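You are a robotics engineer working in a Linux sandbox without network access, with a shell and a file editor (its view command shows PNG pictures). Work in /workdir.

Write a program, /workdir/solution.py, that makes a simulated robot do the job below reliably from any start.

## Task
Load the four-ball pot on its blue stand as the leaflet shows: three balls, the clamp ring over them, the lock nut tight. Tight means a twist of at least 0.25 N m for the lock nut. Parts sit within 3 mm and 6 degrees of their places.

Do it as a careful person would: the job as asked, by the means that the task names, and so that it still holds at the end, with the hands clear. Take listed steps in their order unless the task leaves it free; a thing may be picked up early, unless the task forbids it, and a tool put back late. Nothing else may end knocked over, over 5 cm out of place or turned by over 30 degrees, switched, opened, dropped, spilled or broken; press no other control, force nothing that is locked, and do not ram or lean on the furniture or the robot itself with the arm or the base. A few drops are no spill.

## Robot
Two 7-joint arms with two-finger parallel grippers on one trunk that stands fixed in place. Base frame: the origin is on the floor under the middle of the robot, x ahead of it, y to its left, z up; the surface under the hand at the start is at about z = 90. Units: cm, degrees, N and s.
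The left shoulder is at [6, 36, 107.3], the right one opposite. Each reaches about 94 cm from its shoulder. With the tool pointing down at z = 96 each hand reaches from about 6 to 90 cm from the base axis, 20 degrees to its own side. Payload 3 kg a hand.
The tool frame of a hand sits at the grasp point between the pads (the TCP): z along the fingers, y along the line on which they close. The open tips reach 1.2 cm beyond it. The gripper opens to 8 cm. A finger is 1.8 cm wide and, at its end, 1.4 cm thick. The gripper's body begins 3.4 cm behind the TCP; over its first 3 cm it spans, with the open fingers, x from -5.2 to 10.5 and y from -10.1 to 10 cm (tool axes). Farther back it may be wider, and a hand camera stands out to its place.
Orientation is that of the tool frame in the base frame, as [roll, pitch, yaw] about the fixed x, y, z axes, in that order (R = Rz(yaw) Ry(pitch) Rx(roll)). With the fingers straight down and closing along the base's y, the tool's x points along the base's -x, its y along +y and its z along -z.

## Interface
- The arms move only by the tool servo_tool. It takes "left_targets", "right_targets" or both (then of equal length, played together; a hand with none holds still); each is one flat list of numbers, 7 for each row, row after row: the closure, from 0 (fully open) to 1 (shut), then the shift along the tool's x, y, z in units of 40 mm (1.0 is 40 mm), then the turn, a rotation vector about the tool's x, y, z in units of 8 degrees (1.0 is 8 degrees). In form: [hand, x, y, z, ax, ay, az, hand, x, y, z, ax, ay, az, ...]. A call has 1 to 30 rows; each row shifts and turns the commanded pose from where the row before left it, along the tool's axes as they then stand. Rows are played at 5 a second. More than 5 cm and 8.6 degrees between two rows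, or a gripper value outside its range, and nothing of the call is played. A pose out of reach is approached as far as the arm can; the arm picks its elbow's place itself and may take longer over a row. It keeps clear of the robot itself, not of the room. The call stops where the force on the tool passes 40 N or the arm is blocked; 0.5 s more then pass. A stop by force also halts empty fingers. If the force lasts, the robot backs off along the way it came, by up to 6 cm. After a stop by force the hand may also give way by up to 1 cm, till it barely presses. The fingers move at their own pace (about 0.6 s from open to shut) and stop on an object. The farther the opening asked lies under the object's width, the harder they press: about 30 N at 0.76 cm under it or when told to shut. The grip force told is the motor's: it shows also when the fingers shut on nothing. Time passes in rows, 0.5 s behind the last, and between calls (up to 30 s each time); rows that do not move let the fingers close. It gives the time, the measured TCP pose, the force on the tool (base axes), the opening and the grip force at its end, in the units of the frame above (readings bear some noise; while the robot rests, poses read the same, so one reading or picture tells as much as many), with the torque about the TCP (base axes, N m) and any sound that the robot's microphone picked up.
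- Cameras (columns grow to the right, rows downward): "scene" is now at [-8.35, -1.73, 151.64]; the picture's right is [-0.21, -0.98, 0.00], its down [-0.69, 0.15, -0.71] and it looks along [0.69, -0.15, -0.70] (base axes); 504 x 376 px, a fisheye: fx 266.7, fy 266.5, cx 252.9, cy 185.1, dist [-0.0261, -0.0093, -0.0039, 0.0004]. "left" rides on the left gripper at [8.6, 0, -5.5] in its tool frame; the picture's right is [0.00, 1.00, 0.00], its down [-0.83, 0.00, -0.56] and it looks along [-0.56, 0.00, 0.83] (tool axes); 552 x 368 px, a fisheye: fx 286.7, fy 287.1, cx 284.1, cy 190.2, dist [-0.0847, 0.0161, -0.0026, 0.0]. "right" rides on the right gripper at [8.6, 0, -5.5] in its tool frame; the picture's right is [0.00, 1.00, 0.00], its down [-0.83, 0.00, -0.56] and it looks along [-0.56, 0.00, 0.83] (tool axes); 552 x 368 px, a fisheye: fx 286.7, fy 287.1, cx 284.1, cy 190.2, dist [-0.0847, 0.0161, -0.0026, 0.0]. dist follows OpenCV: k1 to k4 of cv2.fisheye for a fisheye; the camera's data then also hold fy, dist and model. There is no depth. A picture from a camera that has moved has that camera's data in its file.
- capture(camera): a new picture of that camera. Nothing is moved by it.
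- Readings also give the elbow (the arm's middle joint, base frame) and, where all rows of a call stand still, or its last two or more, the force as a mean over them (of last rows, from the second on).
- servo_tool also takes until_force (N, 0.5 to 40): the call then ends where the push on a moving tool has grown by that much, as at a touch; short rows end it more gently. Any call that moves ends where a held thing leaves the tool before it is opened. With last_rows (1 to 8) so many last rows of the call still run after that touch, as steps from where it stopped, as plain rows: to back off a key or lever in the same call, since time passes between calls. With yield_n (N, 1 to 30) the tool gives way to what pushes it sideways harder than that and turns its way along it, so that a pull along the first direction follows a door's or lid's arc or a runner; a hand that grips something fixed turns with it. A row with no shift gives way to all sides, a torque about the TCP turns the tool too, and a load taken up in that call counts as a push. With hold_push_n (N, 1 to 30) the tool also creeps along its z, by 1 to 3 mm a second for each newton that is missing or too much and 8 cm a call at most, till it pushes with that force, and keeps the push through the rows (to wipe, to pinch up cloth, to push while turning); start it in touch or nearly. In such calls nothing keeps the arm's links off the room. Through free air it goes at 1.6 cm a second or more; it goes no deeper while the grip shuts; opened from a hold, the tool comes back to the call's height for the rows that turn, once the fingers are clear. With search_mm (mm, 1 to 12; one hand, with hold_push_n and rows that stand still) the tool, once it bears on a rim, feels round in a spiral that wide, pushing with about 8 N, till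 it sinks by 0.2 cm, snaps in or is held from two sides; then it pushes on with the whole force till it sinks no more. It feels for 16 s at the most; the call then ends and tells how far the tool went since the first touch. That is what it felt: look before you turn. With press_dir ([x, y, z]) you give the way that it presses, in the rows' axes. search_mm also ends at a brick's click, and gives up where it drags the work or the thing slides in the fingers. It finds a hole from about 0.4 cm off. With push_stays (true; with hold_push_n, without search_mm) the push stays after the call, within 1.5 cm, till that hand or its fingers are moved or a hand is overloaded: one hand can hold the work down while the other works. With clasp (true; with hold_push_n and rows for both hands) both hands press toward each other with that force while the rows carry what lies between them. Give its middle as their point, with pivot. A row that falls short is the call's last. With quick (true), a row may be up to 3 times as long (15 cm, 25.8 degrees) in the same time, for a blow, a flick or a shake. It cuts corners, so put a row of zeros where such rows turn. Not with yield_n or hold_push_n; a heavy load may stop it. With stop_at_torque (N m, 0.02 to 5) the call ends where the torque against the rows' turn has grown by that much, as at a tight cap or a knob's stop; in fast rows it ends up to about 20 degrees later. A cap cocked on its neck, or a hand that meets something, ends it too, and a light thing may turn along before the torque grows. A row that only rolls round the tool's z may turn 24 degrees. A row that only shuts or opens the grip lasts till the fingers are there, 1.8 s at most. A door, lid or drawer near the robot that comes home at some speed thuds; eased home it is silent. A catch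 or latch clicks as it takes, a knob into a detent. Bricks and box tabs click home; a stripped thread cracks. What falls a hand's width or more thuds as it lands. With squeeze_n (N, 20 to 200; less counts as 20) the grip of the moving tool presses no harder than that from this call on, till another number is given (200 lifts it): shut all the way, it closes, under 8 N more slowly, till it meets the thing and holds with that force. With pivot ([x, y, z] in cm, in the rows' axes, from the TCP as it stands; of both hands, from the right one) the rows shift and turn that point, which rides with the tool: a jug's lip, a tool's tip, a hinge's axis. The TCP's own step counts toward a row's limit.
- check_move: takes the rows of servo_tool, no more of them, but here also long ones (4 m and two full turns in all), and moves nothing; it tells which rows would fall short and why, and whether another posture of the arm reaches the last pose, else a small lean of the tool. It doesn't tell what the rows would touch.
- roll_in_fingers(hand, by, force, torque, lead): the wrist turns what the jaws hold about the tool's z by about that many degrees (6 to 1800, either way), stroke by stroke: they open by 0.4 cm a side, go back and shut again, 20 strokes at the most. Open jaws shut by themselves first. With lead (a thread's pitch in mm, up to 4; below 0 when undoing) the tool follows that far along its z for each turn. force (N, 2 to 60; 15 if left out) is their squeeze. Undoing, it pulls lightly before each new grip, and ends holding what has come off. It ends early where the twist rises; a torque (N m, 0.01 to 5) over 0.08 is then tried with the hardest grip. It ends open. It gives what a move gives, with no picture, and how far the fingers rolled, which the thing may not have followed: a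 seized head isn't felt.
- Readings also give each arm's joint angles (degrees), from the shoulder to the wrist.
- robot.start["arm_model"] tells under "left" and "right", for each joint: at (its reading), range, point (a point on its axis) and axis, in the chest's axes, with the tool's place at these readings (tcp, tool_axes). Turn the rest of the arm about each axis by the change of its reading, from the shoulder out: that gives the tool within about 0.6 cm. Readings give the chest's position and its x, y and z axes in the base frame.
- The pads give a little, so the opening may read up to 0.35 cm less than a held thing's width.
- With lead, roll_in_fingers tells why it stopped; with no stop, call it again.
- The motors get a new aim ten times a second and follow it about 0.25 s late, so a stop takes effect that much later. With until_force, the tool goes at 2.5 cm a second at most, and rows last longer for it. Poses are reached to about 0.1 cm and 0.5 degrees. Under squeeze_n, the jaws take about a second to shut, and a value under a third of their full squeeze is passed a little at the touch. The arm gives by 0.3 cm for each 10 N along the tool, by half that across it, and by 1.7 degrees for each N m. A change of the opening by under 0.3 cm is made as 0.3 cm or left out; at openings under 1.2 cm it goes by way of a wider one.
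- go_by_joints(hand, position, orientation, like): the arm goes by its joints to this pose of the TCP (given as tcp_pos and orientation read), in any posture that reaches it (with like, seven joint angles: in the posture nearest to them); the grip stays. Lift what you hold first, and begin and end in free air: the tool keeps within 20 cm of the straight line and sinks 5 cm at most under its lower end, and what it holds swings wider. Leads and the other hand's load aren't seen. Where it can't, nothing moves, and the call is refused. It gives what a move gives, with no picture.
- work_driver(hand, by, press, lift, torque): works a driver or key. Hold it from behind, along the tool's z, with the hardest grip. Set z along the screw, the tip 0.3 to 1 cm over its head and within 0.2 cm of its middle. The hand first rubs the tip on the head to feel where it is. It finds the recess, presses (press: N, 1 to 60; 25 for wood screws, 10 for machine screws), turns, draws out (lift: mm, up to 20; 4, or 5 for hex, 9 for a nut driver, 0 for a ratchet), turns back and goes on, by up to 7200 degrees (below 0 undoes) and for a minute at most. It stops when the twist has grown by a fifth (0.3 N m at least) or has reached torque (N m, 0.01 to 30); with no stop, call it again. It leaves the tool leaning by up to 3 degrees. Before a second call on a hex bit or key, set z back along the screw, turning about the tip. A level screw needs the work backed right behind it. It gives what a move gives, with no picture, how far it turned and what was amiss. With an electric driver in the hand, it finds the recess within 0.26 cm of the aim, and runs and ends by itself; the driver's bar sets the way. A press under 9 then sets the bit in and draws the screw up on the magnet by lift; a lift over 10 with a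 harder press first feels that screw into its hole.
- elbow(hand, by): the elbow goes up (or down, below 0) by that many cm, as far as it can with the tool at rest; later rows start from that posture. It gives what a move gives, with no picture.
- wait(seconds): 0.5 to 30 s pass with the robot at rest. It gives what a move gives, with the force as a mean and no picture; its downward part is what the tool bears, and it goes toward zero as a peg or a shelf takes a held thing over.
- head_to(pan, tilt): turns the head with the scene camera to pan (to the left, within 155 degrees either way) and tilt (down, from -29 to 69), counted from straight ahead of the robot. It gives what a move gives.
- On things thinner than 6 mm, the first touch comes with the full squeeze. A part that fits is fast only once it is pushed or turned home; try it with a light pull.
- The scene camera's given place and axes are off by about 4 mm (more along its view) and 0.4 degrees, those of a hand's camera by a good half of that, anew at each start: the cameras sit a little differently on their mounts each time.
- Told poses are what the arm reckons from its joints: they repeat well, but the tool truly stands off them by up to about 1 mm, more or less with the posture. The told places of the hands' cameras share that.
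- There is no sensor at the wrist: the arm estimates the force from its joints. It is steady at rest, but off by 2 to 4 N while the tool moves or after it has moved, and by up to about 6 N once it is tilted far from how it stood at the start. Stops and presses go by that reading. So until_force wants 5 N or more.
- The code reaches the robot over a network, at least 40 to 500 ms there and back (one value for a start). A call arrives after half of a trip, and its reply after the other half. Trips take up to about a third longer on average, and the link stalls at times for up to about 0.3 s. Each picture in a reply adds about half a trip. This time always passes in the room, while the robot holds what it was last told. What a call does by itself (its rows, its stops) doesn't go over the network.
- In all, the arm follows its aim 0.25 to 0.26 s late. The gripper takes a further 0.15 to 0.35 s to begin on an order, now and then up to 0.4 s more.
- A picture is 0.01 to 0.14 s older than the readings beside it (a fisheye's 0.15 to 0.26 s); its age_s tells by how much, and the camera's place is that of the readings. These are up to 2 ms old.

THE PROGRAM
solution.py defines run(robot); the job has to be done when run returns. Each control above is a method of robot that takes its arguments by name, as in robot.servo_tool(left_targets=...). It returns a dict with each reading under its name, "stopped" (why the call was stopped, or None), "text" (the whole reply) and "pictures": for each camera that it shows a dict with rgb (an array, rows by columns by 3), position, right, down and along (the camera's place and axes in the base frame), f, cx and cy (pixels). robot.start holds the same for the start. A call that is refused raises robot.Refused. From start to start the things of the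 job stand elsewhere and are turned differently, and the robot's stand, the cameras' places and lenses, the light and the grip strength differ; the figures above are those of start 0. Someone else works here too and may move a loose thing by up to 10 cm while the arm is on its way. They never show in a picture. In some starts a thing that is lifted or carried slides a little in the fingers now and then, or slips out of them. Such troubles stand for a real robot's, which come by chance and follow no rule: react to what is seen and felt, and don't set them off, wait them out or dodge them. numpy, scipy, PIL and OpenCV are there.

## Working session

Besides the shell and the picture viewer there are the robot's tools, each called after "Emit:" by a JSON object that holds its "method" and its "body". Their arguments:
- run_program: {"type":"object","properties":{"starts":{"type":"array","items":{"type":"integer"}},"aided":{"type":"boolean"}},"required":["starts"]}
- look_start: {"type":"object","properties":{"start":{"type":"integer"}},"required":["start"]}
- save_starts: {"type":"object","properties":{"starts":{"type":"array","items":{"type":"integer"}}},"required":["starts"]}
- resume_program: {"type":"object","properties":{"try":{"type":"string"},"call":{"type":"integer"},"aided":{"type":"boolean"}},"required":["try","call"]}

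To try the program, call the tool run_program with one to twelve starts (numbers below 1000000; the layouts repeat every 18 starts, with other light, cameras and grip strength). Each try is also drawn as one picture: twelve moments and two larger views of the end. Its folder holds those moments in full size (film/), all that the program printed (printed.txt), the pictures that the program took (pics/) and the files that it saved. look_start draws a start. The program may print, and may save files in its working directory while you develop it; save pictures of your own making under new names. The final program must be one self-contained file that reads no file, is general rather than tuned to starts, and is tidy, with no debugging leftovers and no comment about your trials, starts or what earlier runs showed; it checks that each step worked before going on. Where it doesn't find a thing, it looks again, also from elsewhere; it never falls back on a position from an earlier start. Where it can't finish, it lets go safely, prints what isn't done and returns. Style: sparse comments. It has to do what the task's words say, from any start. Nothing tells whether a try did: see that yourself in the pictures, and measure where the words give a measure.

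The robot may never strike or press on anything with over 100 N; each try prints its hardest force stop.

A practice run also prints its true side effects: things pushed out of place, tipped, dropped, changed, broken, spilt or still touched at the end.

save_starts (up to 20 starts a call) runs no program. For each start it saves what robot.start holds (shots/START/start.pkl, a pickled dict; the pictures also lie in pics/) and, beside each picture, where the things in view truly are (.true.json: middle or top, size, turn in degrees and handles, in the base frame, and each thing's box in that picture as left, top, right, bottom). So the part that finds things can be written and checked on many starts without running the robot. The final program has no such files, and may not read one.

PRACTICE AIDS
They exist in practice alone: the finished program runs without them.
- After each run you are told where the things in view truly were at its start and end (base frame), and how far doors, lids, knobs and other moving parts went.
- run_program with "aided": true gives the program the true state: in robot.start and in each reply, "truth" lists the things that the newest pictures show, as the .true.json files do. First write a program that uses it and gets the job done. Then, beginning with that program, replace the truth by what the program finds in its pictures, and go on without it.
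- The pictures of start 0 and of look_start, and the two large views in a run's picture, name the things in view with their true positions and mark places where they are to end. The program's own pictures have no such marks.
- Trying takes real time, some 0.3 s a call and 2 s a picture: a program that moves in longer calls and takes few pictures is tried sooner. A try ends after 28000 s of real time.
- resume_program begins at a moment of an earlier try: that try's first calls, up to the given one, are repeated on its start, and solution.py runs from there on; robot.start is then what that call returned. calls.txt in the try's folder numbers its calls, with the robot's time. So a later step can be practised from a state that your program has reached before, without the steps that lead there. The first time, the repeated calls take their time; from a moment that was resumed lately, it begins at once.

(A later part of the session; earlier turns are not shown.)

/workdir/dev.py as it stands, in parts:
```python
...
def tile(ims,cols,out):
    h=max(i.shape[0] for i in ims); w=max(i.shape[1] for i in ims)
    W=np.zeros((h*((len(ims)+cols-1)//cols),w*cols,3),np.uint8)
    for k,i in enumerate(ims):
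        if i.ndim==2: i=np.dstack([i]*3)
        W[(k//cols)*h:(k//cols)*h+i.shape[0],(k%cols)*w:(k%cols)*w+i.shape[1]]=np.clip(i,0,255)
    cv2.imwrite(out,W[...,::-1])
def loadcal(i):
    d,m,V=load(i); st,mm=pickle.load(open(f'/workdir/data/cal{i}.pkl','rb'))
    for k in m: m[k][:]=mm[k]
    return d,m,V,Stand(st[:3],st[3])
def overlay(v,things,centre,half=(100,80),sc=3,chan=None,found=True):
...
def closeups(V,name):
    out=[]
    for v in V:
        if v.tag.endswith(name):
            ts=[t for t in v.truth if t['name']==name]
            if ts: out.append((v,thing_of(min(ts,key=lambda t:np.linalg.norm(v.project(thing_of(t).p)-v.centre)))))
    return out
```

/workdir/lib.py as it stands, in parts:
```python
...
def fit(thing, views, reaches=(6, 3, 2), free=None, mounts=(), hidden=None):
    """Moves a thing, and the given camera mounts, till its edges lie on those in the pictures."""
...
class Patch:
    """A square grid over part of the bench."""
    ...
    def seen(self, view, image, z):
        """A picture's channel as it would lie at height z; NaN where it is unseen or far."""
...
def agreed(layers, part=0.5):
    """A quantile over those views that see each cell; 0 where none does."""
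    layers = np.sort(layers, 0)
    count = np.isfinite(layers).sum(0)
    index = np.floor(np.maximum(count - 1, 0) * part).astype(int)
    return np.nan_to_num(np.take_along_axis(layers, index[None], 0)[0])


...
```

View /workdir/v/a.png

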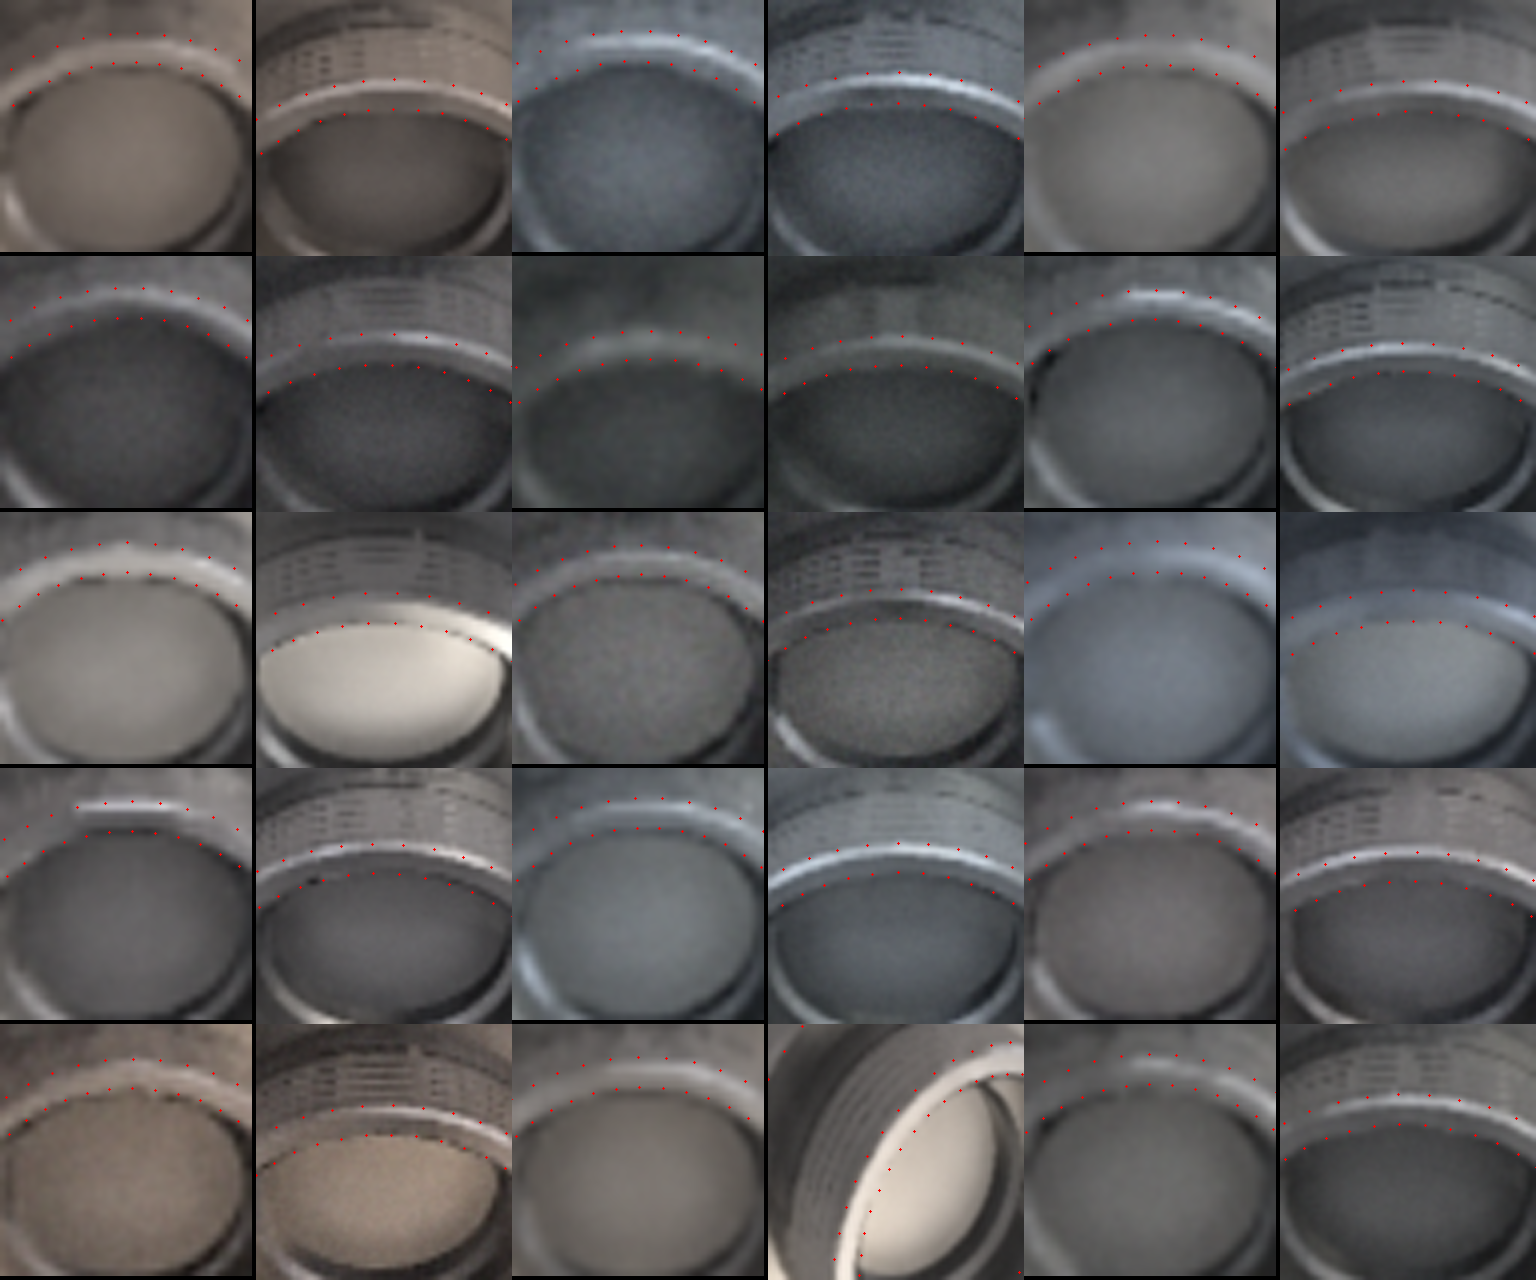

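```bash
cd /workdir; cat > t4.py <<'E'
from dev import *
name=sys.argv[1]; ims=[]; span=float(sys.argv[3]); size=int(sys.argv[4])
for i in eval(sys.argv[2]):
    d,m,V,st=loadcal(i)
    for v,t in closeups(V,name):
        if name!='test ball': fit(t,[v])
        k=np.linalg.norm(v.place-t.p-[0,0,1.5]); h=int(span/k*287)
        im=overlay(v,[t] if len(sys.argv)<6 else [],t.p+[0,0,1.5 if name!='test ball' else .6],(h,h),max(1,round(size/2/h)),found=False)
        ims.append(cv2.resize(im,(size,size),interpolation=cv2.INTER_AREA))
tile(ims,1600//size,'v/a.png')
E
python3 t4.py "ball pot" "range(0,10)" 4.5 320
```

```text
(no output)
```

View /workdir/v/a.png

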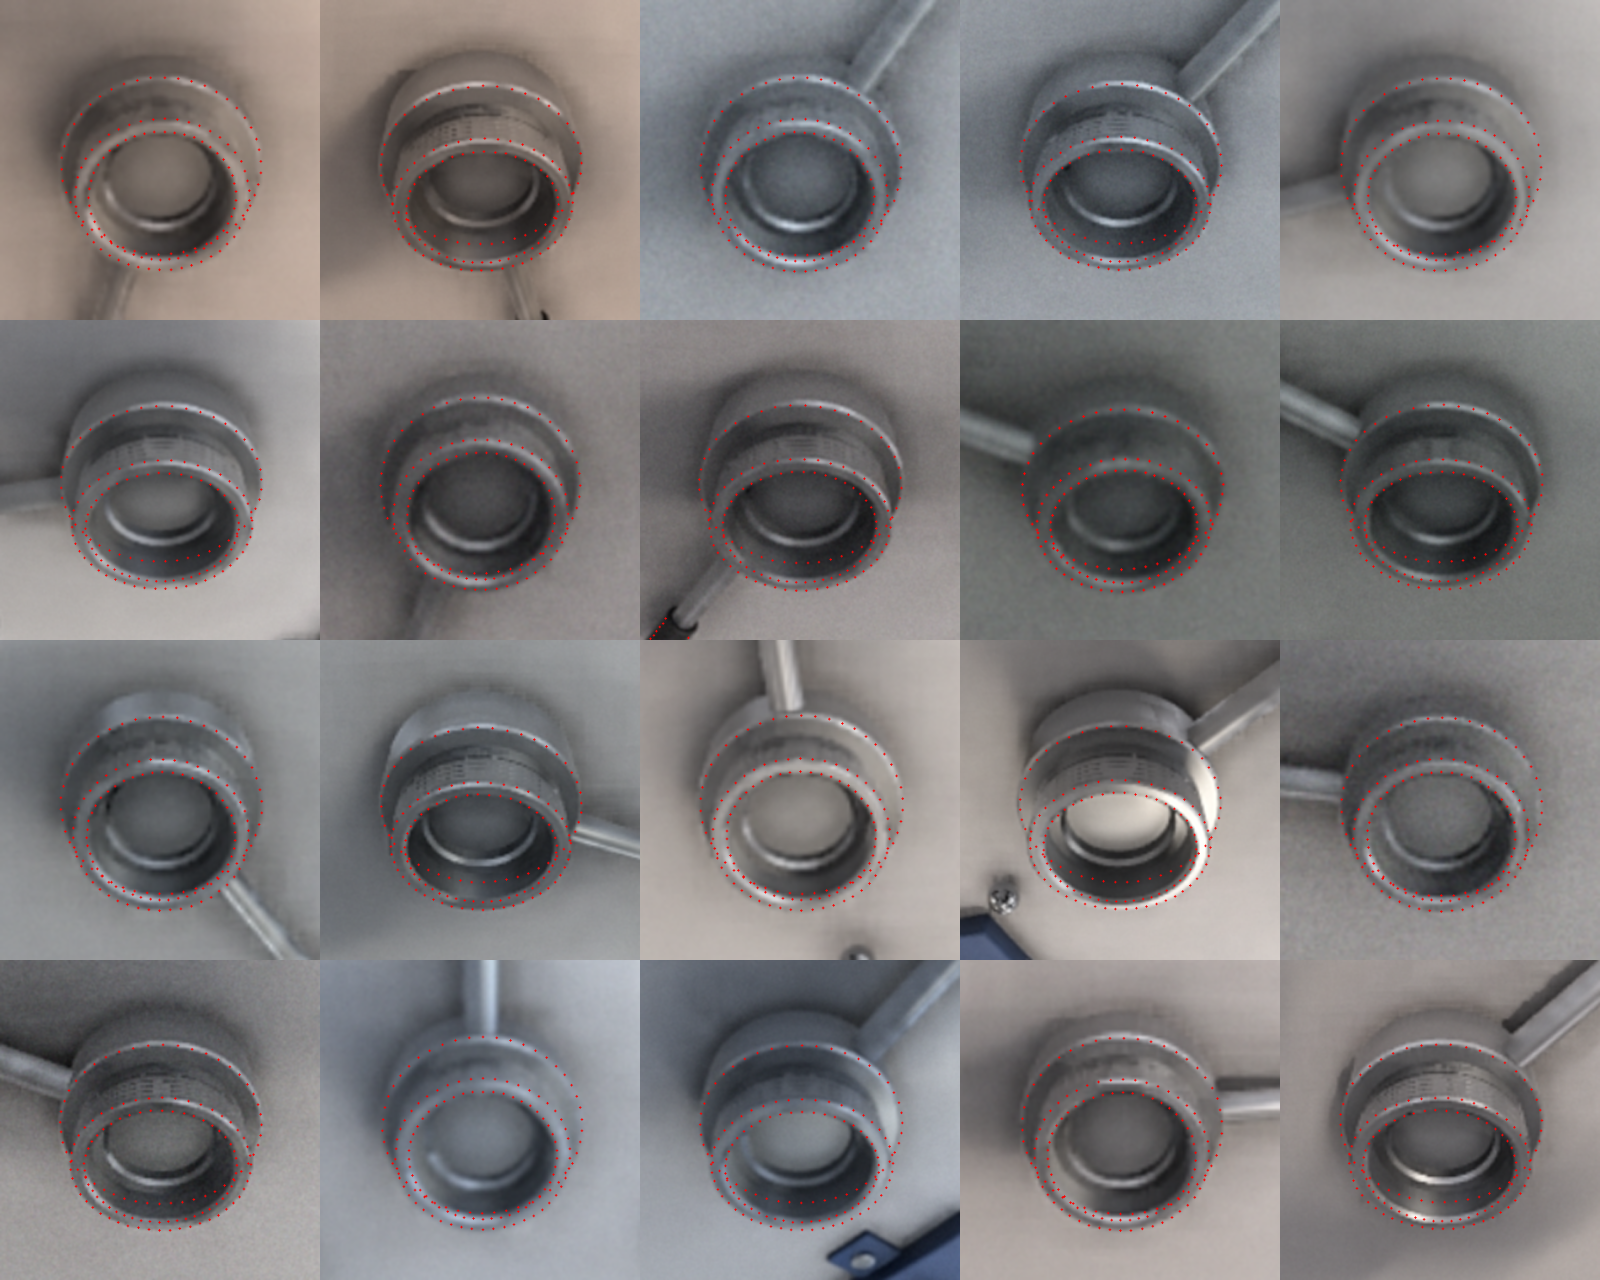

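```bash
cd /workdir; python3 t4.py "test ball" "range(0,18)" 2.2 132 no
```

```text
(no output)
```

View /workdir/v/a.png

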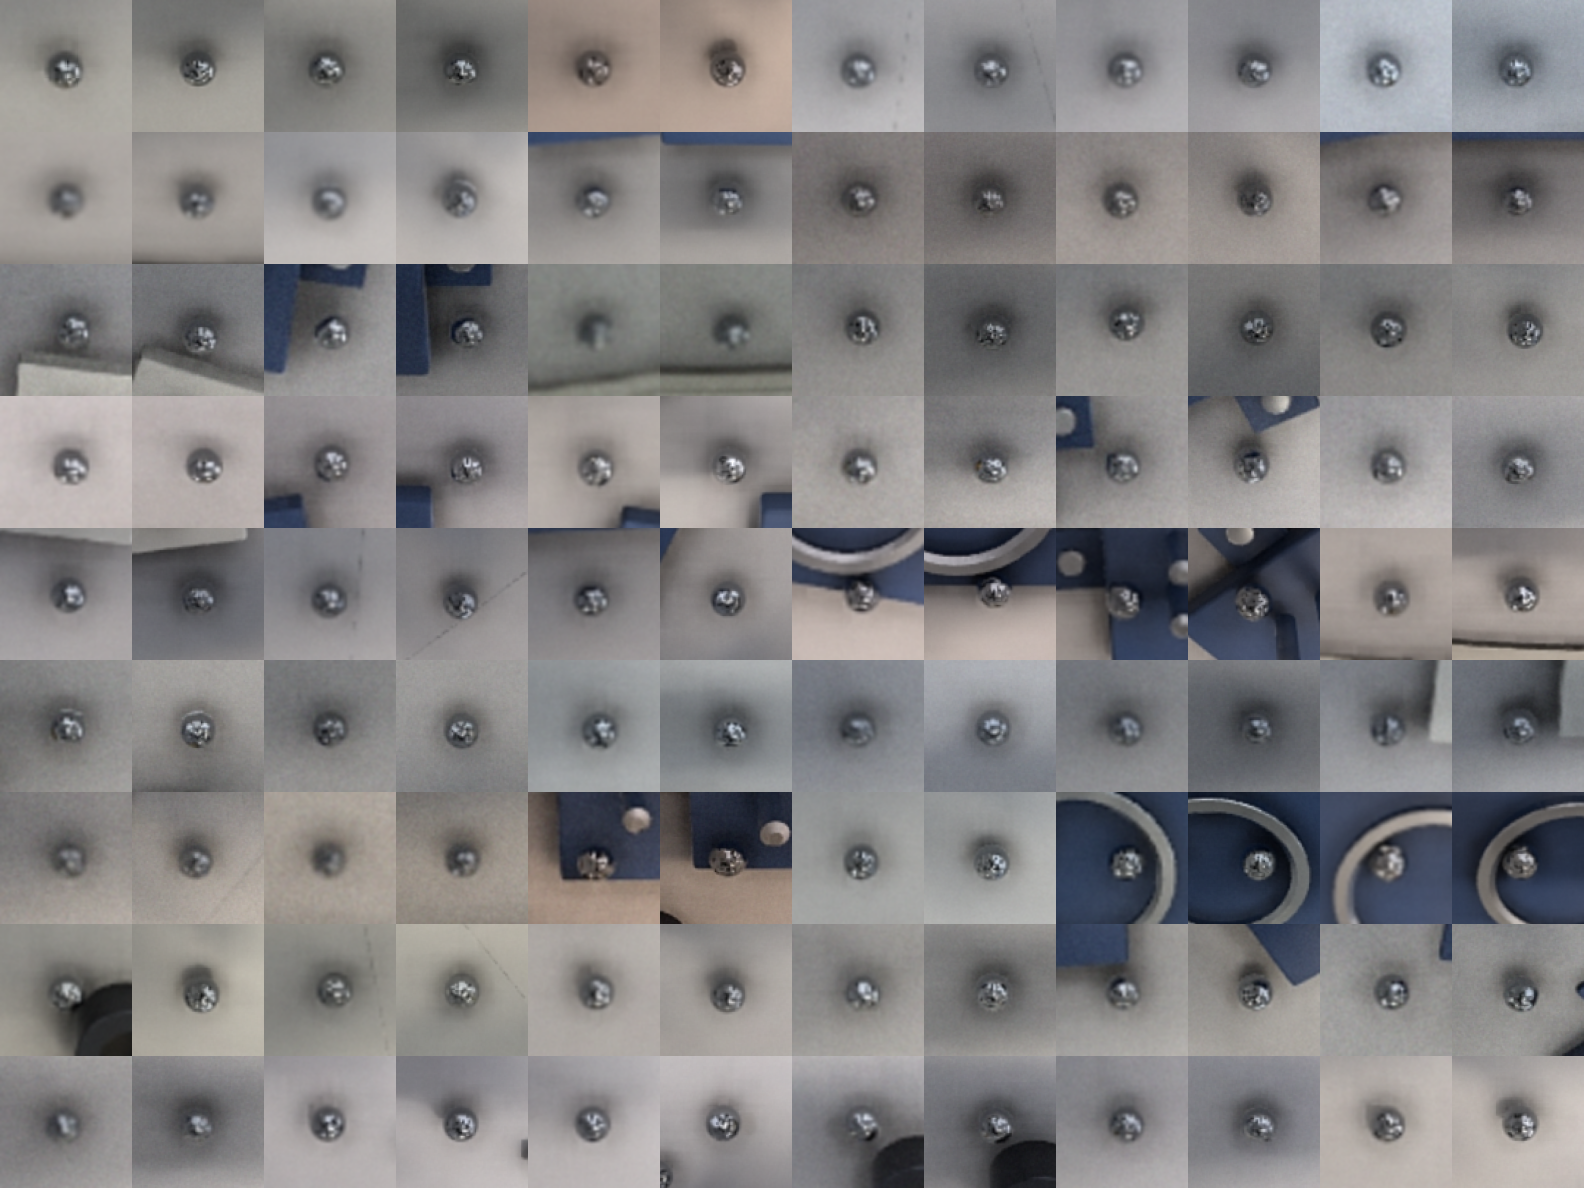

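```bash
cd /workdir; cat > t1.py <<'E'
from dev import *
ims=[]
P=Patch((32,-58),(100,55),.22)
for i in eval(sys.argv[1]):
    d,m,V,st=loadcal(i); S=[v for v in V if v.tag=='survey']
    g=agreed([P.seen(v,v.grey,90.3) for v in S]); y=agreed([P.seen(v,v.gold/(v.grey+.1),90.3) for v in S],.3)
    def busy(v):
        l=np.log(v.grey+.1); return cv2.GaussianBlur(np.hypot(cv2.Sobel(l,-1,1,0),cv2.Sobel(l,-1,0,1))/8,(0,0),1.5)
    b=agreed([P.seen(v,busy(v),90.3) for v in S],.3)
    ims+=[a[::-1,::-1] for a in (g*190,128+y*900,b*4000)]
tile(ims,3,'v/a.png')
E
python3 t1.py "(2,4,6,9,12)"
```

```text
(no output)
```

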